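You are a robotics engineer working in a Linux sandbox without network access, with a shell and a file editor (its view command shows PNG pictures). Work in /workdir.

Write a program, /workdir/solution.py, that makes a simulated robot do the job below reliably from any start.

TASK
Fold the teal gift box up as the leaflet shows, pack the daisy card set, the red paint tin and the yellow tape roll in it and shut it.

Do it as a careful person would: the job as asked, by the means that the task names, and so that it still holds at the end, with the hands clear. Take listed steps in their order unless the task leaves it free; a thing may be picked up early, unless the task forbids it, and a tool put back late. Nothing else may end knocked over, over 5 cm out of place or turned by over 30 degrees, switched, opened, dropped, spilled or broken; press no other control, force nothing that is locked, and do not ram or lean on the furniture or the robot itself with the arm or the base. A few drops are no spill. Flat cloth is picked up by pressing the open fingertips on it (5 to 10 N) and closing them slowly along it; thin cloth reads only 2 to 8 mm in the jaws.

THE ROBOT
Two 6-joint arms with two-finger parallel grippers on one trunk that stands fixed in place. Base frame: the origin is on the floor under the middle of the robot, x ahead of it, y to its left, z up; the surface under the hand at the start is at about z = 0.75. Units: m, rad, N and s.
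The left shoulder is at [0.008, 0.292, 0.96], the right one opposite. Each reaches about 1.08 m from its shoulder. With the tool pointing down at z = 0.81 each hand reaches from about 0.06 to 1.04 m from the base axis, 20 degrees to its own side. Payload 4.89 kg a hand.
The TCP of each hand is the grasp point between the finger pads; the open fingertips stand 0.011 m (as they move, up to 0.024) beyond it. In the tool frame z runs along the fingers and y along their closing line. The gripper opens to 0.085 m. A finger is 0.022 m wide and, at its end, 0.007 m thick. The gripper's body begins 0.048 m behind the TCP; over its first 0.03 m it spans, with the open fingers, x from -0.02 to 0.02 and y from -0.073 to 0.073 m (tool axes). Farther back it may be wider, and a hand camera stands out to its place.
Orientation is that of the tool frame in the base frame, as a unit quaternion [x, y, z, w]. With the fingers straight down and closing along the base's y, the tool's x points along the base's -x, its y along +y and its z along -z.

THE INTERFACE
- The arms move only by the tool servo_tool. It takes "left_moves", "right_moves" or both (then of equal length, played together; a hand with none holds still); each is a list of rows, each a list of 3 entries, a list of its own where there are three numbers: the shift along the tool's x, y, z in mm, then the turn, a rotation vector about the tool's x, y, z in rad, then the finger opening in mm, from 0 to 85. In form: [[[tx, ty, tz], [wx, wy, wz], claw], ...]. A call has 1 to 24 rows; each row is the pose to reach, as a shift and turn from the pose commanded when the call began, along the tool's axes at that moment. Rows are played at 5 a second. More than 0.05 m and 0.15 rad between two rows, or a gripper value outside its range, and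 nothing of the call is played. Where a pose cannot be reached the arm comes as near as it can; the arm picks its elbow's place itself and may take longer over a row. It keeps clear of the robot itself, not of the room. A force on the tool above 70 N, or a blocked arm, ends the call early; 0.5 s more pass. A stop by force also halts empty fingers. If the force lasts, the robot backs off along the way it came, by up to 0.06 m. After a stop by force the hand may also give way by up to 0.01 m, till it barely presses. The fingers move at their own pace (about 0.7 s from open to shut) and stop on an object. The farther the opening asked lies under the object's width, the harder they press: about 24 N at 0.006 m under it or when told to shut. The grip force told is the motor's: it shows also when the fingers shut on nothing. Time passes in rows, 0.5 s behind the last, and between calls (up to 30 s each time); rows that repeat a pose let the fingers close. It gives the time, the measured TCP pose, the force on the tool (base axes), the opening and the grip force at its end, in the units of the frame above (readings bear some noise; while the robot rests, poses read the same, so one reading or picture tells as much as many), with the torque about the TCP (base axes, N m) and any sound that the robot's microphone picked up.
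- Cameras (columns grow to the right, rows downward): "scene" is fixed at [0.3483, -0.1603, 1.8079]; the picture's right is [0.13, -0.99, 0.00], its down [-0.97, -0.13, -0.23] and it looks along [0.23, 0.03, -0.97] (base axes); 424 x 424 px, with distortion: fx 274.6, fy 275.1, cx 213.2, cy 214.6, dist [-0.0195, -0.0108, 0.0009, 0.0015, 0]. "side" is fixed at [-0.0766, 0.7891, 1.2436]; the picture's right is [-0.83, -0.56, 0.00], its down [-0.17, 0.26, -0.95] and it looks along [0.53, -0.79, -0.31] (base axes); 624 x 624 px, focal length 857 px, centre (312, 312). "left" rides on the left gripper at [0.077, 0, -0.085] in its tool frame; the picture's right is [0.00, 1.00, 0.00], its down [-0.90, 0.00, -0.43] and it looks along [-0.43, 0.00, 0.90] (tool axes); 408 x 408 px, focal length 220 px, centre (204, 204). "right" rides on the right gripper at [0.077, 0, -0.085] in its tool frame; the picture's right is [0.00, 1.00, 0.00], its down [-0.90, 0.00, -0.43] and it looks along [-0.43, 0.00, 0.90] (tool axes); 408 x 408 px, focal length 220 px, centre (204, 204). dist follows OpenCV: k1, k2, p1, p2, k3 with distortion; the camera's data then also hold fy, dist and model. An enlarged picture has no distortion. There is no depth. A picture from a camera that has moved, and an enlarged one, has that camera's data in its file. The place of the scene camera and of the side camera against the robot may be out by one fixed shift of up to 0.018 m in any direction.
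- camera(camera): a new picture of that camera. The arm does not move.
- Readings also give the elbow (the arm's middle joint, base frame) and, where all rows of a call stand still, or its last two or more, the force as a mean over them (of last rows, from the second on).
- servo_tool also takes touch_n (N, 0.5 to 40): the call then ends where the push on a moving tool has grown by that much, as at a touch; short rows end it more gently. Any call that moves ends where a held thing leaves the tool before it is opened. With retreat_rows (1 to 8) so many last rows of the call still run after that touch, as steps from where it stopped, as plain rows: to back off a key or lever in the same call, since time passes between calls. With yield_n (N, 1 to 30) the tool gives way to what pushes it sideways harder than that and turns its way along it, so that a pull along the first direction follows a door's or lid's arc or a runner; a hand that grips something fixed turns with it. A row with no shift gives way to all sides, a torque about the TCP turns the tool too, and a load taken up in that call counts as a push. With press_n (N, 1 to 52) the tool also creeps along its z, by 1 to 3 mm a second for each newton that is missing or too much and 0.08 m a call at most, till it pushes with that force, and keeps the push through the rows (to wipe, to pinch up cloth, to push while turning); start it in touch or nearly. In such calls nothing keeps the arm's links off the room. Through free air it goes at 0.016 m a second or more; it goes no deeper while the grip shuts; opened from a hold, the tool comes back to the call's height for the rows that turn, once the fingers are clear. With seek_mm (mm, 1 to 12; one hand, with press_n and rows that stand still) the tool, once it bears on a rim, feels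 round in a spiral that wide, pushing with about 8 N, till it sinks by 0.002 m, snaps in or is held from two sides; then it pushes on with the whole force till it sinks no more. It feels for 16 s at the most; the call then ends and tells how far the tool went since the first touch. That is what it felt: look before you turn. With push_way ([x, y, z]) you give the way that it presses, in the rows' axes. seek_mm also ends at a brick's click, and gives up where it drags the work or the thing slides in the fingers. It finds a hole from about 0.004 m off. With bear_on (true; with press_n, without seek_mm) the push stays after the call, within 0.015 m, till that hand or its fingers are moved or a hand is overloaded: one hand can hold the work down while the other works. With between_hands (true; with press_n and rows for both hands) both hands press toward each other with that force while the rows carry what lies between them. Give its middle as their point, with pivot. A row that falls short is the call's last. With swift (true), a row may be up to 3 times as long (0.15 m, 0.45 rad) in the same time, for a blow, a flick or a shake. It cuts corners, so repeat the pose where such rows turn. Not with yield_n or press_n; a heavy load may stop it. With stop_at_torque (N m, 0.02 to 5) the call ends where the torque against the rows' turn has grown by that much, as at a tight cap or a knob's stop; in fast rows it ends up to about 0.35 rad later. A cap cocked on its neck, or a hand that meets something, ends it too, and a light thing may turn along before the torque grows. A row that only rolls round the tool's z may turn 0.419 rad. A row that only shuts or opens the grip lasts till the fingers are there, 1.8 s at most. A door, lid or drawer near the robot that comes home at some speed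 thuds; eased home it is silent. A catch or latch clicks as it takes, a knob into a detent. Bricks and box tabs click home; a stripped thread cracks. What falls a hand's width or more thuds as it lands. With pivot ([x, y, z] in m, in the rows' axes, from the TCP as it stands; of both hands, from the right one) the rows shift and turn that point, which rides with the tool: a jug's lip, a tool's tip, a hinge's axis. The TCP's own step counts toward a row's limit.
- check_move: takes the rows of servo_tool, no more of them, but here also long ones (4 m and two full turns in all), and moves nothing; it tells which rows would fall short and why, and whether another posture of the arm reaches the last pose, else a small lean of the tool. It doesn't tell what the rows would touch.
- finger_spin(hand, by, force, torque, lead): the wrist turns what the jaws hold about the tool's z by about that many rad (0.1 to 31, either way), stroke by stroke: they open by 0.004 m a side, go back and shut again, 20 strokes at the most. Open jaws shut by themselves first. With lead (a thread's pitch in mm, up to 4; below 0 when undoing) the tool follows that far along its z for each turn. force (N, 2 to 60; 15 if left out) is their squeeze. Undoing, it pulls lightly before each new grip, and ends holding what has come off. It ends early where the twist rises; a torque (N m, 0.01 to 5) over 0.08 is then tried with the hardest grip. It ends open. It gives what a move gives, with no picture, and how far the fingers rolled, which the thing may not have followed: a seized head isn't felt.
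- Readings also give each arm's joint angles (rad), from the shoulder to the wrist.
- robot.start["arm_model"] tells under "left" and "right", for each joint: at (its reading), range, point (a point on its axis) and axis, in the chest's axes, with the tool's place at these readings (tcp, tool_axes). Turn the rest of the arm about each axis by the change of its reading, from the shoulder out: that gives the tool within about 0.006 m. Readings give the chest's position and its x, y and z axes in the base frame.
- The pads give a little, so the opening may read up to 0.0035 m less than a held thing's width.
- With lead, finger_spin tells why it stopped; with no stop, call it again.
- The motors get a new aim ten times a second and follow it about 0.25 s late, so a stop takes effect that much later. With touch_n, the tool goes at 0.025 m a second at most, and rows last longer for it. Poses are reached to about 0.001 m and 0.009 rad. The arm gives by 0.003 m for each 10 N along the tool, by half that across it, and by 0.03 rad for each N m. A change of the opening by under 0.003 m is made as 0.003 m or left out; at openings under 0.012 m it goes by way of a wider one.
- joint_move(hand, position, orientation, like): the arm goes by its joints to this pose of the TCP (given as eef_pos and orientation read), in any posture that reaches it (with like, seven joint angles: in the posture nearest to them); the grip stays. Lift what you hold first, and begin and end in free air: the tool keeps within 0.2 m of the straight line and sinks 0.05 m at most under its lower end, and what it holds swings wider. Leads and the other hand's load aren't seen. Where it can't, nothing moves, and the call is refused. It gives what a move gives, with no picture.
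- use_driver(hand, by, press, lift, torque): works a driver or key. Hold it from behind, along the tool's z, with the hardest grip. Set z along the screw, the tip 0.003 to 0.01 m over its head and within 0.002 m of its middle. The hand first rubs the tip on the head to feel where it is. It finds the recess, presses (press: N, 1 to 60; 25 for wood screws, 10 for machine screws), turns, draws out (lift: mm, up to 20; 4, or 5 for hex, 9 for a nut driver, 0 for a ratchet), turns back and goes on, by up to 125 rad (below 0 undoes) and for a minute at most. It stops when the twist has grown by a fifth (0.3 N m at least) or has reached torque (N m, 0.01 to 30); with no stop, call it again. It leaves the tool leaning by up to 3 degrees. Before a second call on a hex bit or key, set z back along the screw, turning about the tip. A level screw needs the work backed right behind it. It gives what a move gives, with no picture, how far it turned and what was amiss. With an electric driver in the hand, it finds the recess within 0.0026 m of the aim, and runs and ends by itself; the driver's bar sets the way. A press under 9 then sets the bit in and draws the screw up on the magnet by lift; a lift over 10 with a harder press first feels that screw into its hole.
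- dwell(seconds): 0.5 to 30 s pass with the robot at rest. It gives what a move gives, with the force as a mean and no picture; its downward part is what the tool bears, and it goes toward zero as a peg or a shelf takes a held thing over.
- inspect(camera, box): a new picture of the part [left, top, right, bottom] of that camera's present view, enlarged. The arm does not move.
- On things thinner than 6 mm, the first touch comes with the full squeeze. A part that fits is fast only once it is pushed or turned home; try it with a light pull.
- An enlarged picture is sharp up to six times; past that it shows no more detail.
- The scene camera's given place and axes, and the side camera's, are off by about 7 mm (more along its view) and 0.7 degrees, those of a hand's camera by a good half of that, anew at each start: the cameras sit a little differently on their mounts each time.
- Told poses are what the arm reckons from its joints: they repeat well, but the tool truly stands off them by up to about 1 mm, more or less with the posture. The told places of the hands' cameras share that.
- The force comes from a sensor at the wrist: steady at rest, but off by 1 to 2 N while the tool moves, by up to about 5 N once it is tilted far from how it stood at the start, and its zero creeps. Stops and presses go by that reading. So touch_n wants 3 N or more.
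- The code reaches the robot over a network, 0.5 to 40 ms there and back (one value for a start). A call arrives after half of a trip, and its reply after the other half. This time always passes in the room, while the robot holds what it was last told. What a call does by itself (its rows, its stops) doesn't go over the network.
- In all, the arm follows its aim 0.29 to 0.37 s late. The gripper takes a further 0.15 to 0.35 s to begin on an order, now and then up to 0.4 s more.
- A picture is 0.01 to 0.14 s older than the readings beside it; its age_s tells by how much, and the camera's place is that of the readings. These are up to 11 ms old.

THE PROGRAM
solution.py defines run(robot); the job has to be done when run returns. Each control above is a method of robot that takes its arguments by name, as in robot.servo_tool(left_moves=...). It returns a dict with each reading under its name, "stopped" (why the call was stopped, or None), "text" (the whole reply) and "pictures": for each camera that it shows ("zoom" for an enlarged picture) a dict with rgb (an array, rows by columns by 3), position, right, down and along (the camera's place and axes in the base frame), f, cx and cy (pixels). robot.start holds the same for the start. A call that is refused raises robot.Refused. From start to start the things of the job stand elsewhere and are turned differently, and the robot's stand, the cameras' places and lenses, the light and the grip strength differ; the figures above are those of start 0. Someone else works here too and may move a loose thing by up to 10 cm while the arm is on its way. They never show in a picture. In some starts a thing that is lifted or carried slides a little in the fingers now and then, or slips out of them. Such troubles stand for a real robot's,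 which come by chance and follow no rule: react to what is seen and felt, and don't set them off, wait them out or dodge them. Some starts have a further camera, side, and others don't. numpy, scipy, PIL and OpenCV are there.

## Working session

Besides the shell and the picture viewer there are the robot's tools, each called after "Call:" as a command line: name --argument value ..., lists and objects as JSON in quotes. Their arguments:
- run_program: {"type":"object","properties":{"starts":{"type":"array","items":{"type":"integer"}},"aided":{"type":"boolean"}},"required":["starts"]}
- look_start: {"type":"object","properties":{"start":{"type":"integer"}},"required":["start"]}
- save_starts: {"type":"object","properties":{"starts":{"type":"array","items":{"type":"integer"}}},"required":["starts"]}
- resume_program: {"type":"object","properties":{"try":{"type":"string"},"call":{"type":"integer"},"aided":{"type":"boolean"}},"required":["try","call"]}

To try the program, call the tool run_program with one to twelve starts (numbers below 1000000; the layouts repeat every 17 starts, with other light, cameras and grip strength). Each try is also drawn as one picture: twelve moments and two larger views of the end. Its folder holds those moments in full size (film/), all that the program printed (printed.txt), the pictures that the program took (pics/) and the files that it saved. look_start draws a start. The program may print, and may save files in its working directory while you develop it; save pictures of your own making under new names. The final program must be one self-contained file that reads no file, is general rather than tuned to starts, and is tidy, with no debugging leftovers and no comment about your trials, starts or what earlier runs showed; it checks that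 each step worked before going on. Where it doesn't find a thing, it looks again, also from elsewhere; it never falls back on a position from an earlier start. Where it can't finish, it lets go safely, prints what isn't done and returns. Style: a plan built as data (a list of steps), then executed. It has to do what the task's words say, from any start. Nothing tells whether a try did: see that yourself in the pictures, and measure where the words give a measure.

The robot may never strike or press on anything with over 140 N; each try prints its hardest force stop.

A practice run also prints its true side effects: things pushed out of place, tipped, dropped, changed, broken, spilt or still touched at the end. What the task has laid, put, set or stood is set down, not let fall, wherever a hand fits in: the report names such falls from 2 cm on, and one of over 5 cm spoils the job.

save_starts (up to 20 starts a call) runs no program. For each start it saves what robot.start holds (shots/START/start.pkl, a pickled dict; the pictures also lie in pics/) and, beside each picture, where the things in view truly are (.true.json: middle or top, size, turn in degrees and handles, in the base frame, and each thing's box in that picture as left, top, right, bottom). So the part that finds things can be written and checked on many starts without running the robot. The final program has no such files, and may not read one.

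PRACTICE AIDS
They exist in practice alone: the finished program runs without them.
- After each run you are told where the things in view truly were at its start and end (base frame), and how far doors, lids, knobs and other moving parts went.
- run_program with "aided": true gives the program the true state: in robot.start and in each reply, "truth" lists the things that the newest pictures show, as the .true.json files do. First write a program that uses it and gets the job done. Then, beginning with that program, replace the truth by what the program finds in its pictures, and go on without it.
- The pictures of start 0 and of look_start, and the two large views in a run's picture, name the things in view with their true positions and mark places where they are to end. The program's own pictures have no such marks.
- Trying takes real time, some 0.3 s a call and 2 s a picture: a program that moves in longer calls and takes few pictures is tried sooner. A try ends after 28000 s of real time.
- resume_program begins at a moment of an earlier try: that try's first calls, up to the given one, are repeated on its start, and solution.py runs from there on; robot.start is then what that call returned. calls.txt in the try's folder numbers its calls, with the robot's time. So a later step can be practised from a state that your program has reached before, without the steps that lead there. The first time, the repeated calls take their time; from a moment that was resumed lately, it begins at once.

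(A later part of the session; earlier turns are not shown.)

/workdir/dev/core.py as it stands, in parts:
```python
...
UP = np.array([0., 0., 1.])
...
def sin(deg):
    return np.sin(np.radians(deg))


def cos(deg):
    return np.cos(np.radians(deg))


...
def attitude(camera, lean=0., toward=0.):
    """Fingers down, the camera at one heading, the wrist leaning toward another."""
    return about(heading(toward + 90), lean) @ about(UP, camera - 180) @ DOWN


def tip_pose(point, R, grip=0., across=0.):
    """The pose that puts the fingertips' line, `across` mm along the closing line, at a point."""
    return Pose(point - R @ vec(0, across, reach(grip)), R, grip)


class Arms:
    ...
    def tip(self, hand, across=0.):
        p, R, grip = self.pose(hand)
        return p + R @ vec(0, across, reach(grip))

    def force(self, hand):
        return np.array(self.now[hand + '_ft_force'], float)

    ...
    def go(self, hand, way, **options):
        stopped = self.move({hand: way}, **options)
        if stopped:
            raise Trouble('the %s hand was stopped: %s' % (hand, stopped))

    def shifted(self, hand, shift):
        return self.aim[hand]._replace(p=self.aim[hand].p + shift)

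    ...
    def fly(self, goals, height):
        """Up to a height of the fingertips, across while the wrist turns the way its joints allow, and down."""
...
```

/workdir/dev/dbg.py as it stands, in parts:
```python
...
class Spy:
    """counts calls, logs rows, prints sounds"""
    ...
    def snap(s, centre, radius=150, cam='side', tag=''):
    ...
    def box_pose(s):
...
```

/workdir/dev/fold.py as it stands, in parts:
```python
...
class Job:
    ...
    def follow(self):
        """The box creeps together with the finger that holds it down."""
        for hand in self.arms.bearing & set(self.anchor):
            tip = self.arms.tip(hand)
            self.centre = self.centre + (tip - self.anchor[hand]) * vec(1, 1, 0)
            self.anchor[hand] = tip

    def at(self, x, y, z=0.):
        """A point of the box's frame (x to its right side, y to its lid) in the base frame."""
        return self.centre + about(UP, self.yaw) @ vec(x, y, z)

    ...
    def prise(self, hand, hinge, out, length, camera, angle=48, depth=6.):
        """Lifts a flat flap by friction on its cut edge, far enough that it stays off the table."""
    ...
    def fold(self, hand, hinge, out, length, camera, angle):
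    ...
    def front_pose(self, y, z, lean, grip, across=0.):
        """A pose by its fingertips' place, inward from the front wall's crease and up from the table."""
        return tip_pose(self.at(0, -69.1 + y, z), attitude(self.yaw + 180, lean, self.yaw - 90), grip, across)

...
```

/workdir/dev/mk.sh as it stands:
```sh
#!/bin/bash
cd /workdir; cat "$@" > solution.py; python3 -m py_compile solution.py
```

```bash
cd /workdir; cat dev/fold.py dev/e19.py dev/e17.py; cat runs/030_start9/log.txt | tail -40; tail -30 runs/030_start9/calls.txt
```

```text
HOME = vec(560, 50, 750)
MIDDLE = vec(0, 50, 0)
OWN_SIDE = {'left': 90., 'right': -90.}
REST = {'left': vec(520, 380, 950), 'right': vec(480, -230, 950)}
DRAG_POINTS = (((0, -130), (0, 245)), ((-112, 0), (112, 0)), ((-110, -88), (100, 180)), ((110, -88), (-100, 180)))


def other(hand):
    return 'left' if hand == 'right' else 'right'


class Job:
    def __init__(self, robot):
        self.robot = robot
        self.arms = Arms(robot)
        self.centre, self.yaw = HOME, 0.
        self.anchor = {}

    def follow(self):
        """The box creeps together with the finger that holds it down."""
        for hand in self.arms.bearing & set(self.anchor):
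            tip = self.arms.tip(hand)
            self.centre = self.centre + (tip - self.anchor[hand]) * vec(1, 1, 0)
            self.anchor[hand] = tip

    def at(self, x, y, z=0.):
        """A point of the box's frame (x to its right side, y to its lid) in the base frame."""
        return self.centre + about(UP, self.yaw) @ vec(x, y, z)

    def retire(self, *hands):
        self.arms.fly({h: tip_pose(REST[h], attitude(180)) for h in hands}, 850)

    def drag(self):
        A = self.arms
        p, R = self.at(*MIDDLE[:2], CARD), attitude(180)
        A.fly({'left': tip_pose(p + 8 * UP, R)}, 850)
        A.feel('left', -14 * UP)
        A.go('left', A.shifted('left', -5 * UP))
        A.go('left', A.shifted('left', HOME + MIDDLE + CARD * UP - p), step=12)
        A.go('left', A.shifted('left', 30 * UP))

    def swivel(self):
        A = self.arms
        options = []
        for pair in DRAG_POINTS:
            for left, right in (pair, pair[::-1]):
                line = self.at(*left) - self.at(*right)
                off = wrap(np.degrees(np.arctan2(line[1], line[0])) - 90)
                if abs(off) < 55:
                    turn = np.clip(-wrap(self.yaw), -55 - off, 55 - off)
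                    options.append((round(abs(turn)) - abs(off + turn / 2) / 100, turn, left, right))
        _, turn, *points = max(options)
        mid = self.at(*MIDDLE[:2])
        def pose(point, f, z):
            p = mid + f * (HOME + MIDDLE - mid) + about(UP, self.yaw + f * turn) @ (vec(*point, z) - MIDDLE)
            return tip_pose(p, attitude(180 + turn * (f - .5)))
        A.fly({h: pose(p, 0, 10) for h, p in zip(HANDS, points)}, 830)
        level = {}
        for h in HANDS:
            A.feel(h, -14 * UP)
            level[h] = A.tip(h)[2] - self.centre[2]
        A.move({h: [pose(p, f, level[h] - 5) for f in np.linspace(0, 1, 2 + int(abs(turn) / 4))] for h, p in zip(HANDS, points)}, step=14)
        A.move({h: A.shifted(h, 30 * UP) for h in HANDS})

    def hold(self, hand, x, y, force=40):
        A = self.arms
        side = self.yaw + OWN_SIDE[hand]
        A.fly({hand: tip_pose(self.at(x, y, 16), attitude(side, 30, side))}, 850)
        if not A.feel(hand, -16 * UP):
            raise Trouble('the holding hand did not meet the card')
        A.bear(hand, force)
        self.anchor[hand] = A.tip(hand)

    def prise(self, hand, hinge, out, length, camera, angle=48, depth=6.):
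        """Lifts a flat flap by friction on its cut edge, far enough that it stays off the table."""
        A = self.arms
        u, R = heading(self.yaw + out), attitude(self.yaw + camera)
        face = -PAD * np.sign(R[:, 1] @ u)
        def pose(r, a, z):
            return tip_pose(self.at(*hinge) + r * cos(a) * u + (z + r * sin(a)) * UP, R, 0, face)
        A.fly({hand: pose(length + 12, 0, 5)}, 830)
        zero = A.force(hand)
        for attempt in range(6):
            A.go(hand, [pose(length + 12, 0, 5), pose(length + 7, 0, -.7)], step=8)
            if not A.feel(hand, -15 * u, force=5):
                print('no edge')
                break
            edge = (A.tip(hand, face) - self.at(*hinge)) @ u - 1
            print('edge %.1f' % edge, A.force(hand) - zero)
            def lifted(a, z):
                p = pose(length - depth - min(a / 20, 1), a, z)
                return p._replace(p=p.p + (edge - length) * u)
            A.go(hand, [lifted(0, -1.5)] * 3 + [lifted(a, 0) for a in np.linspace(8, angle, 6)], hold=1)
            held = np.linalg.norm(A.force(hand) - zero)
            print('held %.1f' % held)
            A.go(hand, pose(length + 14, angle - 20, 4), step=12)
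            self.follow()
            if held > 3.5:
                break

    def scoop_pose(self, hinge, out, camera, r, a, lean=None, grip=40.):
        u = heading(self.yaw + out)
        R = attitude(self.yaw + camera, np.clip((180 - a) / 2, 8, 40) if lean is None else lean, self.yaw + out)
        p = self.at(*hinge, CARD / 2) + (r * cos(a) + CARD / 2 * sin(a)) * u + (r * sin(a) - CARD / 2 * cos(a)) * UP
        p[2] = max(p[2], self.centre[2] + 4.5 * (a < 90))
        return tip_pose(p, R, grip, grip / 2 * np.sign(R[:, 1] @ u))

    def fold(self, hand, hinge, out, length, camera, angle):
        A = self.arms
        self.prise(hand, hinge, out, length, camera)
        pose = lambda r, a: self.scoop_pose(hinge, out, camera, r, a)
        r = length - 6
        A.go(hand, [pose(length + 14, 25), pose(length + 8, 0)])
        way = [pose(r, 0)] + [pose(r + max(0, a - 130) / 15, a) for a in np.linspace(15, angle, 18)]
        A.go(hand, way + [way[-1]._replace(p=way[-1].p - 7 * UP)], step=8, hold=2)
        print('folded', A.force(hand))
        A.go(hand, [pose(r, a) for a in np.linspace(angle - 15, 75, 6)] + [pose(length + 15, 60)], step=12)
        self.follow()

    def ear(self, hand, side, end, angle=153, first=-55):
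        A = self.arms
        t, inward = end * heading(self.yaw + 90), -side * heading(self.yaw)
        R = attitude(self.yaw + 90 * end)
        root = self.at(91.4 * side, 65.7 * end, 15)
        def pose(a, gap=0., grip=None):
            off = max(11 * abs(sin(a)) + max(4.5 * cos(a), 0), 7 * abs(sin(a)) + 11.5 * cos(a)) + CARD / 2 + gap
            along, deep = 27 * cos(a) + off * sin(a), 27 * sin(a) - off * cos(a)
            grip = grip or deep + 1
            return tip_pose(root + along * t + (deep - grip / 2) * inward, R, grip)
        start = pose(first, 5, 45)
        A.fly({hand: start._replace(p=start.p + 45 * UP)}, 830)
        A.go(hand, start, step=15)
        A.go(hand, [pose(a, 0, 45) for a in np.linspace(first, 115, 13)] + [pose(115)] * 2 + [pose(a) for a in np.linspace(125, angle, 5)], step=10, hold=3)
        print('ear', A.force(hand), A.pose(hand).grip)
        back = pose(70, 4, 45)
        A.go(hand, [pose(angle, 0, 45)] + [pose(a, 0, 45) for a in (135, 110, 85)] + [back, back._replace(p=back.p + 45 * UP)], step=20)

    def front_pose(self, y, z, lean, grip, across=0.):
        """A pose by its fingertips' place, inward from the front wall's crease and up from the table."""
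        return tip_pose(self.at(0, -69.1 + y, z), attitude(self.yaw + 180, lean, self.yaw - 90), grip, across)

    def raise_front(self, hand, look):
        A = self.arms
        self.prise(hand, (0, -69.1), -90, 80.9, 180, angle=42, depth=4.5)
        look('prised')
        outer = lambda y, z, lean, grip=50: self.front_pose(y, z, lean, grip, -grip / 2)
        def pinched(wall, inner, grip=0):
            return self.front_pose(-45.5 * cos(wall) - 5 * cos(inner), 1.5 + 45.5 * sin(wall) + 5 * sin(inner), 90 - inner, grip)
        A.go(hand, [outer(-95, 30, 45), outer(-88, 5, 45), outer(-55, 6, 45)], step=15)
        A.go(hand, [outer(-51 * cos(a), 1.5 + 51 * sin(a), min(45, 90 - a)) for a in np.linspace(10, 80, 8)], step=10, hold=1)
        look('wall up %s' % A.force(hand))
        A.go(hand, [pinched(80, 80, 14), pinched(80, 80)], step=5, hold=5)
        look('pinch %s %.1f' % (A.force(hand), A.pose(hand).grip))
        A.go(hand, [pinched(a, 102 - a / 3.7) for a in np.linspace(80, 0, 11)], step=8, hold=2)
        look('creased %s %.1f' % (A.force(hand), A.pose(hand).grip))
        A.go(hand, [pinched(a, 100 + a / 4) for a in np.linspace(0, 48, 5)] + [pinched(40, 90)], step=10)
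        A.go(hand, pinched(40, 90, 36), hold=3)
        A.go(hand, A.shifted(hand, 45 * UP), step=15)
        look('released')

    def roll_front(self, hand, look):
        A = self.arms
        def inner(y, z, lean, grip=None):
            grip = grip or (y + 2) / cos(lean)
            return self.front_pose(y, z, lean, grip, grip / 2)
        A.go(hand, [inner(-75, 90, 20, 40), inner(-68, 44, 32, 40)], step=20)
        A.go(hand, [inner(y, z, 32, 40) for y, z in ((-42, 46), (-15, 57), (9, 57), (17, 52))] + [inner(20, 46, 30)], step=8, hold=1)
        look('level %s' % A.force(hand))
        A.go(hand, [inner(24, 37, 26), inner(24, 29, 20)], step=3, hold=1)
        look('slope %s %.1f' % (A.force(hand), A.pose(hand).grip))
        A.go(hand, [inner(21, 21, 14), inner(17, 15, 8)], step=3, hold=1)
        look('down %s %.1f' % (A.force(hand), A.pose(hand).grip))
        A.go(hand, [inner(13, 12, 4), inner(10.5, 10, 0)], step=2, hold=2)
        look('near %s %.1f' % (A.force(hand), A.pose(hand).grip))
        A.go(hand, [inner(7.5, 9, 0), inner(7.5, 6, 0)], step=2, hold=4)
        look('pinched %s %.1f' % (A.force(hand), A.pose(hand).grip))

def run(robot):
    spy = Spy(robot); J = Job(spy); A = J.arms; A.bearing.add('left'); J.anchor['left'] = A.tip('left')
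    spy.camera(camera='scene'); J.centre, J.yaw = spy.box_pose(); print(J.centre, J.yaw)
    look = lambda tag: spy.snap(J.at(-30, -60, 30), 110, tag=tag)
    J.raise_front('right', look); J.follow()
    J.roll_front('right', look)
    A.grip('right', 40); look('open')
    A.go('right', A.shifted('right', 60 * UP)); look('up')
    spy.camera(camera='right')

def run(robot):
    spy = Spy(robot); J = Job(spy); A = J.arms
    def loc():
        spy.camera(camera='scene'); J.centre, J.yaw = spy.box_pose(); print(f'[{spy.n}] box', J.centre, round(J.yaw, 1)); J.follow(); J.centre, J.yaw = spy.box_pose()
    loc()
    J.hold('right', 0, -20)
    J.fold('left', (-91.4, 20), 180, 38.4, 90, 176)
    J.fold('left', (91.4, 20), 0, 38.4, 90, 176); spy.snap(J.at(0, 0, 30), tag='sides'); print(J.centre, spy.box_pose())
    J.ear('left', -1, 1); J.ear('left', 1, 1); spy.snap(J.at(0, 0, 30), tag='ear')
    J.retire('left', 'right'); loc()
    J.hold('left', 0, 35); print(A.force('left'))
    J.ear('right', -1, -1); J.ear('right', 1, -1)
    J.retire('right'); loc(); spy.snap(J.at(0, 0, 30), cam='scene', tag='ear')
    J.raise_front('right', lambda tag: spy.snap(J.at(-30, -60, 30), 110, tag=tag))
2 servo_tool t=201.9 [556.8  97.7 778.3] F[ 1.7  1.1 39.9] w0.0 q[0.127, 0.56, 0.0, 2.072, 2.717, 1.044, -1.435] | [ 553.6 -115.9  779.2] F[0.1 0.2 0.8] w0.0 q[0.318, 0.538, 0.0, 1.923, 2.459, 1.571, 0.342]
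3 servo_tool t=203.0 [556.8  97.7 778.3] F[ 1.9  1.  39.7] w0.0 q[0.129, 0.56, 0.0, 2.072, 2.716, 1.044, -1.435] | [ 553.8 -111.5  774. ] F[-0.2 -0.1  0.6] w0.0 q[0.326, 0.552, 0.0, 1.918, 2.47, 1.571, 0.351]
4 servo_tool t=204.7 [556.8  97.8 778.3] F[ 1.9  1.1 39.7] w0.0 q[0.127, 0.56, 0.0, 2.072, 2.716, 1.044, -1.435] | [ 553.9 -105.5  774. ] F[ 0.1 -2.2  0.1] w0.0 q[0.337, 0.557, 0.0, 1.908, 2.464, 1.573, 0.361]
5 servo_tool t=207.4 [556.7  98.  778.3] F[ 1.7  1.9 39.3] w0.0 q[0.127, 0.56, 0.0, 2.072, 2.716, 1.044, -1.435] | [554.1 -79.  824.3] F[-0.6  0.1 -0.2] w0.0 q[0.377, 0.492, 0.0, 1.833, 2.32, 1.567, 0.393]
6 servo_tool t=208.6 [556.7  98.  778.3] F[ 1.6  2.1 39.7] w0.0 q[0.127, 0.56, 0.0, 2.072, 2.716, 1.044, -1.435] | [ 553.8 -111.5  813. ] F[-0.6  0.2  0.6] w0.0 q[0.325, 0.478, 0.0, 1.895, 2.37, 1.567, 0.34]
7 servo_tool t=210.4 [556.7  98.  778.3] F[ 1.5  1.6 39.7] w0.0 q[0.127, 0.56, 0.0, 2.072, 2.716, 1.044, -1.435] | [ 553.6 -111.2  773.7] F[-1.1 -1.1  3.7] w0.0 q[0.326, 0.552, 0.0, 1.915, 2.461, 1.569, 0.342]
8 servo_tool t=211.5 [556.7  98.  778.3] F[ 2.   1.8 39.6] w0.0 q[0.127, 0.56, 0.0, 2.072, 2.716, 1.044, -1.435] | [ 553.8 -109.7  773.7] F[-0.4  1.2  1.7] w0.0 q[0.328, 0.553, 0.0, 1.911, 2.461, 1.567, 0.342]
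9 servo_tool t=214.2 [556.7  98.  778.3] F[ 1.9  1.9 39.7] w0.0 q[0.127, 0.56, 0.0, 2.072, 2.716, 1.044, -1.435] | [553.2 -84.5 823.5] F[-0.4 -3.2  0. ] w0.0 q[0.372, 0.485, 0.0, 1.85, 2.337, 1.574, 0.387]
10 servo_tool t=215.4 [556.7  98.  778.3] F[ 1.5  2.  39.8] w0.0 q[0.127, 0.56, 0.0, 2.072, 2.716, 1.044, -1.435] | [ 553.1 -110.9  812.8] F[0.  0.5 0.7] w0.0 q[0.328, 0.478, 0.0, 1.902, 2.384, 1.573, 0.344]
13 servo_tool t=218.5 [556.7  98.  778.3] F[ 1.3  1.  39.6] w0.0 q[0.127, 0.56, 0.0, 2.072, 2.716, 1.044, -1.435] | [553.6 -71.6 787.7] F[ 0.2 -2.4 -1.6] w49.9 q[0.087, 0.618, 0.0, 2.11, 2.843, 0.791, 0.155]
14 servo_tool t=221.7 [556.7  98.  778.3] F[ 1.5  1.7 39.9] w0.0 q[0.127, 0.56, 0.0, 2.072, 2.716, 1.044, -1.435] | [554.5  -7.  826.5] F[ 0.2 -2.9 -0.3] w50.5 q[0.428, 0.538, 0.0, 1.789, 2.407, 1.417, 0.454]
16 servo_tool t=225.8 [556.6  97.9 778.3] F[ 1.5  1.8 39.9] w0.0 q[0.127, 0.56, 0.0, 2.072, 2.716, 1.044, -1.435] | [554.2 -32.9 824.6] F[-2.7 -3.4  3.3] w2.9 q[0.387, 0.511, 0.0, 1.836, 2.417, 1.412, 0.41]
18 servo_tool t=229.0 [556.6  97.9 778.3] F[ 2.2  1.1 39. ] w0.0 q[0.127, 0.56, 0.0, 2.072, 2.716, 1.044, -1.433] | [553.8 -57.5 782.3] F[-2.8  2.2  8.7] w2.9 q[0.483, 0.63, 0.0, 1.719, 2.251, 1.749, 0.51]
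20 servo_tool t=231.7 [556.6  97.9 778.3] F[ 1.8  2.1 39.5] w0.0 q[0.127, 0.56, 0.0, 2.072, 2.716, 1.044, -1.435] | [553.7 -53.8 809.1] F[-2.7 -1.1  0.6] w2.9 q[0.419, 0.541, 0.0, 1.803, 2.349, 1.573, 0.435]
21 servo_tool t=233.7 [556.6  97.9 778.3] F[ 1.4  1.  39.8] w0.0 q[0.127, 0.56, 0.0, 2.072, 2.716, 1.044, -1.435] | [553.8 -54.1 808.1] F[-0.5  0.7  0.4] w36.0 q[0.419, 0.543, 0.0, 1.805, 2.353, 1.573, 0.435]
22 servo_tool t=234.9 [556.6  97.8 778.3] F[ 2.   1.4 39.1] w0.0 q[0.127, 0.56, 0.0, 2.072, 2.716, 1.044, -1.435] | [553.4 -53.8 853.1] F[-0.1  0.  -0.4] w36.0 q[0.419, 0.471, 0.0, 1.773, 2.25, 1.573, 0.436]
24 servo_tool t=237.0 [556.6  97.8 778.3] F[ 1.5  1.4 39.8] w0.0 q[0.127, 0.56, 0.0, 2.072, 2.716, 1.044, -1.435] | [ 552.8 -116.   801.5] F[-0.5 -1.   0.1] w40.0 q[0.084, 0.49, 0.0, 2.107, 2.663, 1.014, 0.119]
25 servo_tool t=240.8 [556.6  97.8 778.3] F[ 1.6  1.5 40.2] w0.0 q[0.127, 0.56, 0.0, 2.072, 2.716, 1.044, -1.435] | [554.6 -22.1 811.4] F[-0.5 -3.2  2.5] w25.2 q[0.272, 0.55, 0.0, 1.974, 2.693, 1.068, 0.332]
27 servo_tool t=242.9 [556.6  97.8 778.3] F[ 2.6  0.9 38.8] w0.0 q[0.127, 0.56, 0.0, 2.072, 2.717, 1.044, -1.435] | [554.8 -15.4 807.5] F[-5.4 -0.8 24.5] w30.7 q[0.339, 0.553, 0.0, 1.904, 2.597, 1.22, 0.377]
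29 servo_tool t=245.4 [556.6  97.8 778.2] F[ 2.7  1.6 40.4] w0.0 q[0.127, 0.562, 0.0, 2.072, 2.719, 1.044, -1.433] | [554.9 -12.9 808.1] F[-11.4  -1.9  46.3] w21.5 q[0.421, 0.565, 0.0, 1.803, 2.443, 1.426, 0.44]
31 servo_tool t=247.6 [556.6  97.8 778.2] F[ 3.1  1.4 40.2] w0.0 q[0.127, 0.562, 0.0, 2.072, 2.719, 1.044, -1.433] | [555.  -11.4 806.1] F[-10.8   0.8  51.1] w18.3 q[0.475, 0.593, 0.0, 1.723, 2.327, 1.559, 0.489]
33 servo_tool t=249.6 [556.6  97.8 778.2] F[ 3.3  1.4 40.6] w0.0 q[0.127, 0.562, 0.0, 2.072, 2.719, 1.044, -1.433] | [554.7 -13.1 802.5] F[-9.  -0.8 50.9] w15.9 q[0.471, 0.597, 0.0, 1.73, 2.339, 1.559, 0.487]
35 servo_tool t=252.7 [556.7  97.8 778.2] F[ 1.1  1.6 42.1] w0.0 q[0.127, 0.56, 0.0, 2.072, 2.716, 1.044, -1.435] | [554.8 -13.2 803. ] F[-1.4 -0.1  2.2] w40.9 q[0.469, 0.593, 0.0, 1.735, 2.344, 1.553, 0.487]
37 servo_tool t=253.7 [556.7  97.8 778.3] F[ 1.5  1.8 39.2] w0.0 q[0.129, 0.56, 0.0, 2.072, 2.714, 1.044, -1.435] | [554.3 -16.5 839.8] F[-0.1 -0.3 -0.2] w40.3 q[0.471, 0.536, 0.0, 1.71, 2.25, 1.567, 0.487]
100 215.4 s servo_tool
101 215.4 s camera
102 215.4 s inspect
103 218.5 s servo_tool
104 221.7 s servo_tool
105 221.7 s inspect
106 225.8 s servo_tool
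107 225.8 s inspect
108 229.0 s servo_tool
109 229.0 s inspect
110 231.7 s servo_tool
111 233.7 s servo_tool
112 234.9 s servo_tool
113 234.9 s inspect
114 237.0 s servo_tool
115 240.8 s servo_tool
116 240.8 s inspect
117 242.9 s servo_tool
118 242.9 s inspect
119 245.4 s servo_tool
120 245.4 s inspect
121 247.6 s servo_tool
122 247.6 s inspect
123 249.6 s servo_tool
124 249.6 s inspect
125 252.7 s servo_tool
126 252.7 s inspect
127 253.7 s servo_tool
128 253.7 s inspect
129 253.8 s camera
```

```bash
cd /workdir; ls runs/030_start9 runs/030_start9/pics; cat runs/030_start9/printed.txt; cat dev/mont.py
```

```text
runs/030_start9:
calls.txt
film
film.png
log.txt
pics
printed.txt
solution.py

runs/030_start9/pics:
119_zoom.json
119_zoom.png
120_scene.json
120_scene.png
131_side.json
131_side.png
132_zoom.json
132_zoom.png
136_zoom.json
136_zoom.png
138_zoom.json
138_zoom.png
140_zoom.json
140_zoom.png
145_zoom.json
145_zoom.png
148_zoom.json
148_zoom.png
150_zoom.json
150_zoom.png
152_zoom.json
152_zoom.png
155_zoom.json
155_zoom.png
157_zoom.json
157_zoom.png
159_zoom.json
159_zoom.png
161_zoom.json
161_zoom.png
162_right.json
162_right.png
[556.4  50.2 750. ] -1.0503703908733808
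edge 81.2 [ 0.  -2.4 -0.7]
held 1.2
edge 85.6 [-0.5  1.   0.9]
held 3.5
[12] prised: FW=9 LBE=88 LFE=89 LS=74 RBE=91 RFE=90 RS=82 WT=6 box[0.556, 0.05, 0.751] -1.0 t0
[15] wall up [ 0.2 -2.9 -0.3]: FW=77 IW=3 LBE=88 LFE=89 LS=74 RBE=91 RFE=90 RS=82 WT=11 box[0.556, 0.05, 0.751] -1.0 t0
[17] pinch [-2.7 -3.4  3.3] 2.9: FW=78 IW=-3 LBE=88 LFE=89 LS=74 RBE=91 RFE=90 RS=82 WT=5 box[0.556, 0.05, 0.751] -1.0 t0
[19] creased [-2.8  2.2  8.7] 2.9: IW=88 LBE=88 LFE=89 LS=74 RBE=91 RFE=90 RS=82 WT=14 box[0.556, 0.05, 0.751] -1.0 t0
[23] released: FW=24 IW=44 LBE=88 LFE=89 LS=74 RBE=91 RFE=90 RS=82 WT=8 box[0.556, 0.05, 0.751] -1.0 t0
[26] level [-0.5 -3.2  2.5]: FW=89 IW=73 LBE=88 LFE=91 LS=74 RBE=91 RFE=90 RS=82 WT=16 box[0.556, 0.05, 0.751] -1.0 t0
[28] slope [-5.4 -0.8 24.5] 30.7: FW=92 IW=88 LBE=88 LFE=93 LS=75 RBE=91 RFE=100 RS=82 WT=15 box[0.556, 0.05, 0.751] -1.0 t0
[30] down [-11.4  -1.9  46.3] 21.5: FW=91 IW=100 LBE=88 LFE=92 LS=78 RBE=91 RFE=95 RS=82 WT=18 box[0.556, 0.05, 0.751] -1.0 t0
[32] near [-10.8   0.8  51.1] 18.3: FW=90 IW=112 LBE=88 LFE=91 LS=81 RBE=91 RFE=91 RS=82 WT=21 box[0.556, 0.05, 0.751] -1.0 t0
[34] pinched [-9.  -0.8 50.9] 15.9: FW=89 IW=116 LBE=88 LFE=89 LS=83 RBE=91 RFE=89 RS=84 WT=32 box[0.556, 0.05, 0.751] -1.0 t0
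[36] open: FW=82 IW=102 LBE=88 LFE=88 LS=84 RBE=91 RFE=88 RS=84 WT=22 box[0.556, 0.05, 0.751] -1.0 t0
[38] up: FW=51 IW=66 LBE=88 LFE=87 LS=84 RBE=91 RFE=88 RS=84 WT=14 box[0.556, 0.05, 0.751] -1.0 t0
import sys,glob
from PIL import Image, ImageDraw
# usage: mont.py size cols files...
sz=int(sys.argv[1]); cols=int(sys.argv[2]); fs=sys.argv[3:]
rows=(len(fs)+cols-1)//cols
im=Image.new('RGB',(sz*cols,sz*rows))
for i,f in enumerate(fs):
    a=Image.open(f).convert('RGB').resize((sz,sz),Image.LANCZOS)
    ImageDraw.Draw(a).text((3,3),f.split('/')[-1][:-4],fill=(255,255,0))
    im.paste(a,(sz*(i%cols),sz*(i//cols)))
im.save('/tmp/m.png')
```

```bash
cd /workdir; P=runs/030_start9/pics; python3 dev/mont.py 500 3 $P/148_zoom.png $P/150_zoom.png $P/152_zoom.png $P/155_zoom.png $P/157_zoom.png $P/159_zoom.png
```

```text
(no output)
```

View /tmp/m.png

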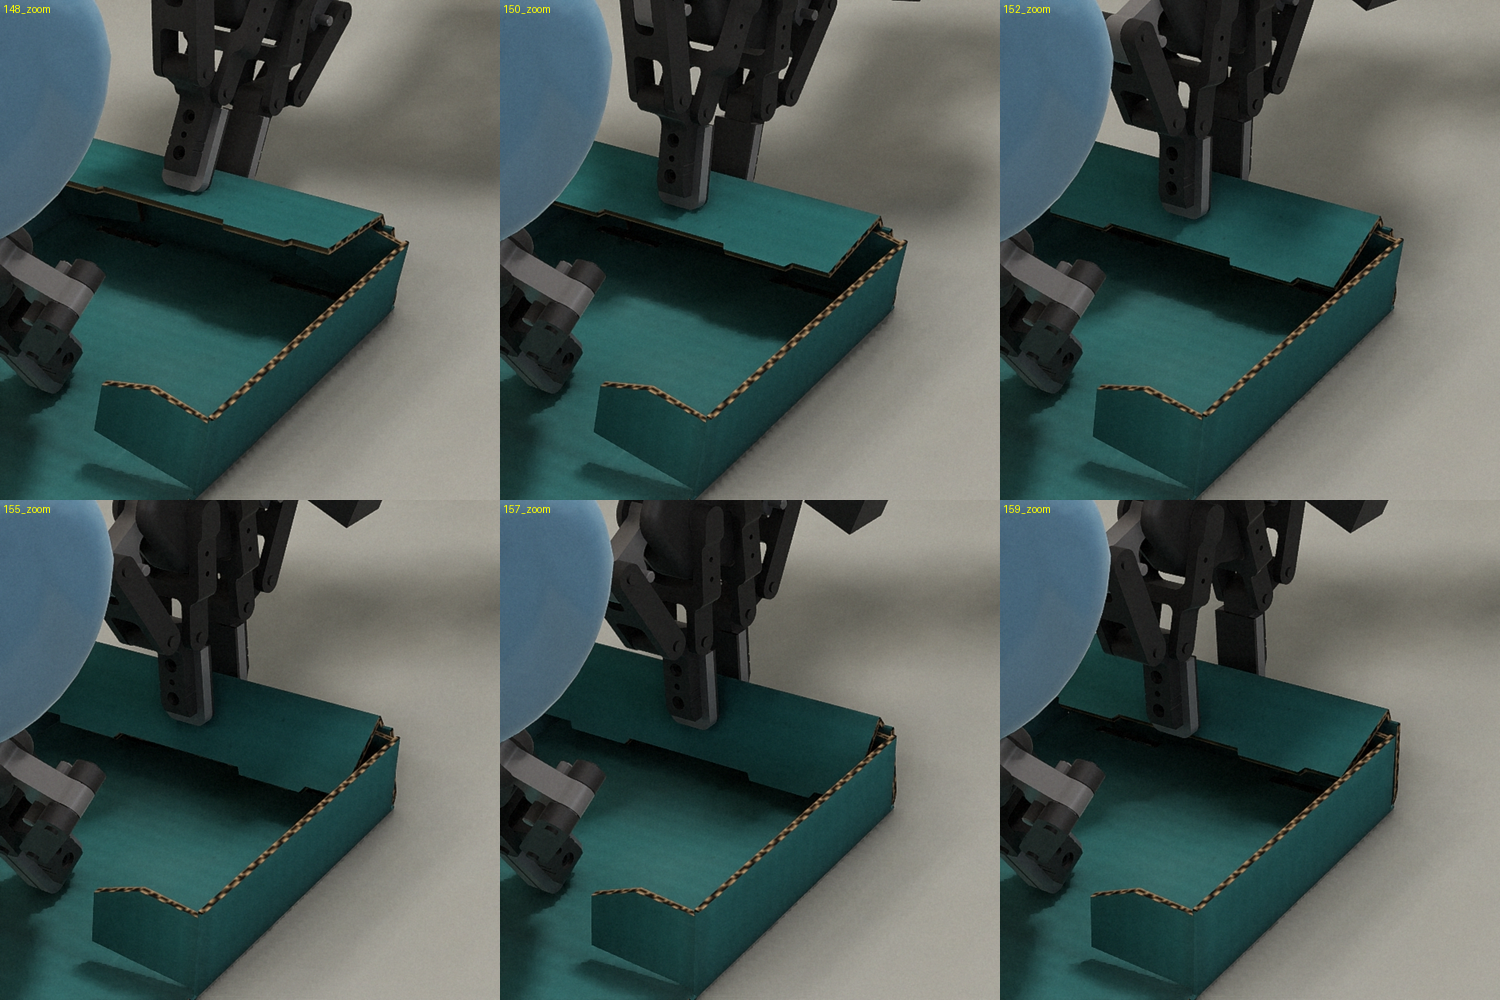

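```bash
cd /workdir
python3 - <<'E'
s=open('dev/fold.py').read()
i=s.index('    def raise_front')
s=s[:i]+'''    def square(self, hand, side, y):
        A = self.arms
        R = attitude(self.yaw + 90 + 90 * (1 if hand == 'right' else -1) * 0 + 90)
        pose = lambda x, z: tip_pose(self.at(side * x, y, z), R)
        A.fly({hand: pose(122, 28)}, 830)
        A.go(hand, pose(102, 28), step=8, hold=1)
        print('square', A.force(hand))
        A.go(hand, pose(122, 28), step=12)

    def raise_front(self, hand, look, r=40.):
        A = self.arms
        self.prise(hand, (0, -69.1), -90, 80.9, 180, angle=42, depth=4.5)
        look('prised')
        outer = lambda y, z, lean, grip=50: self.front_pose(y, z, lean, grip, -grip / 2)
        def pinched(wall, inner, grip=0):
            return self.front_pose(-38 * cos(wall) - (r - 38) * cos(inner), 1.5 + 38 * sin(wall) + (r - 38) * sin(inner), 90 - inner, grip)
        A.go(hand, [outer(-95, 30, 45), outer(-88, 5, 45), outer(-55, 6, 45)], step=15)
        A.go(hand, [outer(-46 * cos(a), 1.5 + 46 * sin(a), min(45, 90 - a)) for a in np.linspace(10, 80, 8)], step=10, hold=1)
        look('wall up %s' % A.force(hand))
        A.go(hand, [pinched(80, 80, 14), pinched(80, 80)], step=5, hold=5)
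        look('pinch %s %.1f' % (A.force(hand), A.pose(hand).grip))
        A.go(hand, [pinched(a, 105 - a / 3.2) for a in np.linspace(80, 5, 11)], step=8, hold=2)
        look('creased %s %.1f' % (A.force(hand), A.pose(hand).grip))
        A.go(hand, [pinched(a, 102 + a / 4) for a in np.linspace(5, 48, 5)] + [pinched(40, 90)], step=10)
        A.go(hand, pinched(40, 90, 36), hold=3)
        A.go(hand, A.shifted(hand, 50 * UP), step=15)
        look('released')

    def roll_front(self, hand, look, r=29.):
        A = self.arms
        def inner(wall, top, down, lean, grip=None):
            a, b = wall + top, wall + top + down
            y = -38 * cos(wall) - 6.9 * cos(a) - r * cos(b) - 1.5 * sin(b)
            z = 1.5 + 38 * sin(wall) + 6.9 * sin(a) + r * sin(b) - 1.5 * cos(b)
            grip = (y + 1.5) / cos(lean) if grip is None else grip
            return self.front_pose(y, z, lean, grip, grip / 2)
        A.go(hand, [self.front_pose(-75, 90, 20, 45, 22.5), self.front_pose(-68, 48, 32, 45, 22.5)], step=20)
        A.go(hand, [inner(w, t, 4, 32, 45) for w, t in ((30, 48), (45, 52), (60, 56), (75, 60), (86, 64))], step=8, hold=1)
        look('stood %s' % A.force(hand))
        A.go(hand, [inner(89, 78, 6, 30), inner(90, 90, 10, 27)], step=4, hold=1)
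        look('level %s' % A.force(hand))
        for down in (30, 50, 70):
            A.go(hand, [inner(90, 90, d, 30 - d / 3) for d in (down - 10, down)], step=3, hold=1)
            look('down %d %s %.1f' % (down, A.force(hand), A.pose(hand).grip))
        A.go(hand, [inner(90, 90, 80, 3), inner(90, 90, 90, 0)], step=2, hold=1)
        A.grip(hand, 0)
        look('pinched %s %.1f' % (A.force(hand), A.pose(hand).grip))
'''
s=s.replace("R = attitude(self.yaw + 90 + 90 * (1 if hand == 'right' else -1) * 0 + 90)","R = attitude(self.yaw + 180)")
open('dev/fold.py','w').write(s)
E
cat > dev/e20.py <<'E'

def run(robot):
    spy = Spy(robot); J = Job(spy); A = J.arms; A.bearing.add('left'); J.anchor['left'] = A.tip('left')
    spy.camera(camera='scene'); J.centre, J.yaw = spy.box_pose(); print(J.centre, J.yaw)
    look = lambda tag: spy.snap(J.at(-30, -60, 30), 110, tag=tag)
    J.square('right', -1, -45); J.square('right', 1, -45); look('squared')
    J.raise_front('right', look); J.follow()
    J.roll_front('right', look)
    A.grip('right', 40); look('open')
    A.go('right', A.shifted('right', 60 * UP)); look('up')
E
dev/mk.sh dev/core.py dev/dbg.py dev/fold.py dev/e20.py
```

```text
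(no output)
```

Call:
resume_program --try "027_start9" --call 90 --aided true

```text
start 9: the program ran to its end; ended at 270 s after 51 calls; force stops 0; side effects: gift box is still touched; picture: runs/031_start9/film.png
truly, at the start (base frame, m): teal gift box middle [0.614, -0.215, 0.751], turned -87.0 degrees; daisy card set middle [0.406, -0.076, 0.759], turned -8.0 degrees; teal gift box inside top [0.616, -0.215, 0.753], turned -87.0 degrees; red paint tin middle [0.681, 0.016, 0.76], turned 17.0 degrees; yellow tape roll middle [0.62, -0.418, 0.759], turned 82.0 degrees; teal gift box right front ear middle [0.531, -0.331, 0.751], turned to 0.0 degrees (shut 90.0, open 0.0); teal gift box right side middle [0.621, -0.326, 0.751], turned to 0.0 degrees (shut 90.0, open 0.0); teal gift box right back ear middle [0.708, -0.32, 0.751], turned to 0.0 degrees (shut 90.0, open 0.0); teal gift box front wall middle [0.526, -0.221, 0.751], turned to -0.0 degrees (shut 90.0, open 0.0); teal gift box wall top middle [0.504, -0.222, 0.751], turned to -0.0 degrees (shut 90.0, open 0.0); teal gift box inner wall middle [0.482, -0.223, 0.751], turned to 0.0 degrees (shut 90.0, open 0.0); teal gift box left side middle [0.607, -0.105, 0.751], turned to 0.0 degrees (shut 90.0, open 0.0); teal gift box left front ear middle [0.518, -0.111, 0.751], turned to 0.0 degrees (shut 90.0, open 0.0); leaflet middle [0.84, -0.6, 0.883], turned -101.0 degrees; teal gift box left back ear middle [0.695, -0.1, 0.751], turned to 0.0 degrees (shut 90.0, open 0.0); teal gift box back wall middle [0.702, -0.21, 0.751], turned to -0.0 degrees (shut 90.0, open 0.0)
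truly, at the end (base frame, m): teal gift box middle [0.556, 0.05, 0.751], turned -1.0 degrees; teal gift box inside top [0.556, 0.051, 0.753], turned -1.0 degrees; yellow tape roll middle [0.62, -0.418, 0.759], turned 82.0 degrees; teal gift box inner wall middle [0.555, -0.026, 0.799], turned to 33.8 degrees (shut 90.0, open 0.0); teal gift box back wall middle [0.557, 0.138, 0.752], turned to 0.0 degrees (shut 90.0, open 0.0); teal gift box wall top middle [0.555, -0.042, 0.785], turned to 56.4 degrees (shut 90.0, open 0.0); teal gift box right back ear middle [0.628, 0.114, 0.772], turned to 90.7 degrees (shut 90.0, open 0.0); teal gift box left back ear middle [0.485, 0.118, 0.772], turned to 87.6 degrees (shut 90.0, open 0.0); teal gift box front wall middle [0.555, -0.031, 0.766], turned to 51.2 degrees (shut 90.0, open 0.0); teal gift box right front ear middle [0.624, -0.018, 0.772], turned to 88.5 degrees (shut 90.0, open 0.0); teal gift box left front ear middle [0.485, -0.015, 0.772], turned to 88.4 degrees (shut 90.0, open 0.0); teal gift box right side middle [0.649, 0.048, 0.771], turned to 85.5 degrees (shut 90.0, open 0.0); teal gift box left side middle [0.463, 0.051, 0.771], turned to 84.7 degrees (shut 90.0, open 0.0); teal gift box lid middle [0.559, 0.221, 0.752], turned to -0.0 degrees (shut 90.0, open 0.0); teal gift box right lid wing middle [0.66, 0.222, 0.752], turned to 0.0 degrees (shut 90.0, open 0.0); teal gift box left lid wing middle [0.458, 0.225, 0.752], turned to 0.0 degrees (shut 90.0, open 0.0)
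truly, parts that move: teal gift box right front ear turns from 90 (shut) to 0 (open) degrees: 0 at the start, 0 to 95.5 on the way, 88.5 at the end; teal gift box right side turns from 90 (shut) to 0 (open) degrees: 0 at the start, 0 to 90.8 on the way, 85.5 at the end; teal gift box right back ear turns from 90 (shut) to 0 (open) degrees: 0 at the start, 0 to 90.7 on the way, 90.7 at the end; teal gift box front wall turns from 90 (shut) to 0 (open) degrees: -0 at the start, -0 to 90.8 on the way, 51.2 at the end; teal gift box wall top turns from 90 (shut) to 0 (open) degrees: -0 at the start, -0 to 98.6 on the way, 56.4 at the end; teal gift box inner wall turns from 90 (shut) to 0 (open) degrees: 0 at the start, -2.6 to 61.2 on the way, 33.8 at the end; teal gift box left side turns from 90 (shut) to 0 (open) degrees: 0 at the start, 0 to 92.4 on the way, 84.7 at the end; teal gift box left front ear turns from 90 (shut) to 0 (open) degrees: 0 at the start, 0 to 96.9 on the way, 88.4 at the end
[556.4  50.2 750. ] -1.0503703908733808
square [-6.3  1.1  3. ]
square [1.5 0.2 0.9]
[9] squared: LBE=88 LFE=89 LS=85 RBE=91 RFE=90 RS=85 box[0.556, 0.05, 0.751] -1.0 t0
edge 81.4 [ 0.4 -2.3 -0.6]
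held 0.9
edge 81.7 [-2.3 -1.4  1.3]
held 7.7
[19] prised: FW=7 LBE=88 LFE=89 LS=85 RBE=91 RFE=90 RS=85 WT=5 box[0.556, 0.051, 0.751] -1.0 t0
[22] wall up [-0.8 -2.9  0.1]: FW=80 IW=2 LBE=88 LFE=89 LS=85 RBE=91 RFE=90 RS=85 WT=9 box[0.556, 0.051, 0.751] -1.0 t0
[24] pinch [-0.1 -3.1  0.7] 3.2: FW=79 IW=-3 LBE=88 LFE=89 LS=85 RBE=91 RFE=90 RS=85 WT=4 box[0.556, 0.051, 0.751] -1.0 t0
[26] creased [-1.4 -3.5  7.2] 3.2: FW=9 IW=6 LBE=88 LFE=89 LS=85 RBE=91 RFE=90 RS=85 WT=89 box[0.556, 0.051, 0.751] -1.0 t0
[30] released: FW=35 LBE=88 LFE=89 LS=85 RBE=91 RFE=90 RS=85 WT=45 box[0.556, 0.051, 0.751] -1.0 t0
[33] stood [ 0.4 -3.6  0.1]: FW=82 IW=4 LBE=88 LFE=89 LS=85 RBE=91 RFE=90 RS=85 WT=68 box[0.556, 0.051, 0.751] -1.0 t0
   [34] TEXT stopped in row 7 (right hand): the held thing left the tool; the commanded pose is now the measured one
[36] level [ 1.5 -3.9  5. ]: FW=88 IW=9 LBE=88 LFE=97 LS=88 RBE=91 RFE=95 RS=88 WT=87 box[0.556, 0.051, 0.751] -1.0 t0
   [37] TEXT stopped in row 3 (right hand): the held thing left the tool; the commanded pose is now the measured one
[39] down 30 [0.2 0.7 5.5] 36.0: FW=91 IW=13 LBE=88 LFE=95 LS=91 RBE=91 RFE=95 RS=91 WT=98 box[0.556, 0.051, 0.751] -1.0 t0
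[41] down 50 [-1.2 -0.2  8.3] 27.3: FW=91 IW=35 LBE=88 LFE=94 LS=91 RBE=91 RFE=94 RS=91 WT=99 box[0.556, 0.051, 0.751] -1.0 t0
   [42] TEXT stopped in row 3 (right hand): the held thing left the tool; the commanded pose is now the measured one
[44] down 70 [1.8 1.3 0.1] 21.2: FW=88 IW=58 LBE=88 LFE=89 LS=91 RBE=91 RFE=89 RS=91 WT=97 box[0.556, 0.05, 0.751] -1.0 t0
[47] pinched [1.4 9.2 0.4] 20.0: FW=88 IW=61 LBE=88 LFE=89 LS=91 RBE=91 RFE=89 RS=91 WT=96 box[0.556, 0.05, 0.751] -1.0 t0
[49] open: FW=86 IW=51 LBE=88 LFE=89 LS=90 RBE=91 RFE=89 RS=90 WT=88 box[0.556, 0.05, 0.751] -1.0 t0
[51] up: FW=51 IW=34 LBE=88 LFE=88 LS=85 RBE=91 RFE=88 RS=86 WT=56 box[0.556, 0.05, 0.751] -1.0 t0
```

```bash
cd /workdir
python3 - <<'E'
s=open('dev/fold.py').read()
s=s.replace("def raise_front(self, hand, look, r=40.):","def raise_front(self, hand, look, r=45.):")
s=s.replace("self.front_pose(-38 * cos(wall) - (r - 38) * cos(inner), 1.5 + 38 * sin(wall) + (r - 38) * sin(inner), 90 - inner, grip)","self.front_pose(-r * cos(wall) - 4 * cos(inner), 1.5 + r * sin(wall) + 4 * sin(inner), 90 - inner, grip)")
s=s.replace("outer(-46 * cos(a), 1.5 + 46 * sin(a)","outer(-50 * cos(a), 1.5 + 50 * sin(a)")
s=s.replace("[pinched(a, 105 - a / 3.2) for a in np.linspace(80, 5, 11)]","[pinched(a, 110 - a * 3 / 8) for a in np.linspace(80, 0, 11)]")
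s=s.replace("[pinched(a, 102 + a / 4) for a in np.linspace(5, 48, 5)]","[pinched(a, 105 + a / 5) for a in np.linspace(0, 48, 5)]")
i=s.index("        A.go(hand, [inner(w, t, 4, 32, 45)")
s=s[:i]+'''        A.go(hand, [inner(*a, 32, 45) for a in ((30, 8, 50), (45, 10, 53), (60, 12, 57), (75, 15, 62), (86, 20, 66))], step=8, hold=1)
        look('stood %s' % A.force(hand))
        for top, down, lean in ((40, 70, 24), (55, 80, 17), (62, 92, 12), (62, 104, 6)):
            A.go(hand, inner(90, top, down, lean), step=3, hold=1)
            look('down %d %s %.1f' % (top + down, A.force(hand), A.pose(hand).grip))
        A.go(hand, inner(90, 62, 118, 0), step=2, hold=1)
        A.grip(hand, 0)
        look('pinched %s %.1f' % (A.force(hand), A.pose(hand).grip))
        A.go(hand, A.shifted(hand, -6 * UP), step=2, hold=1)
        look('sunk %s %.1f' % (A.force(hand), A.pose(hand).grip))
'''
open('dev/fold.py','w').write(s)
E
sed -i "/J.square/d" dev/e20.py
dev/mk.sh dev/core.py dev/dbg.py dev/fold.py dev/e20.py; sed -n 90,101p runs/031_start9/calls.txt
```

```text
90 199.5 s inspect
91 199.5 s camera
92 202.5 s servo_tool
93 203.9 s servo_tool
94 205.0 s servo_tool
95 208.2 s servo_tool
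96 209.7 s servo_tool
97 210.7 s servo_tool
98 210.7 s camera
99 210.7 s inspect
100 213.3 s servo_tool
101 214.4 s servo_tool
```

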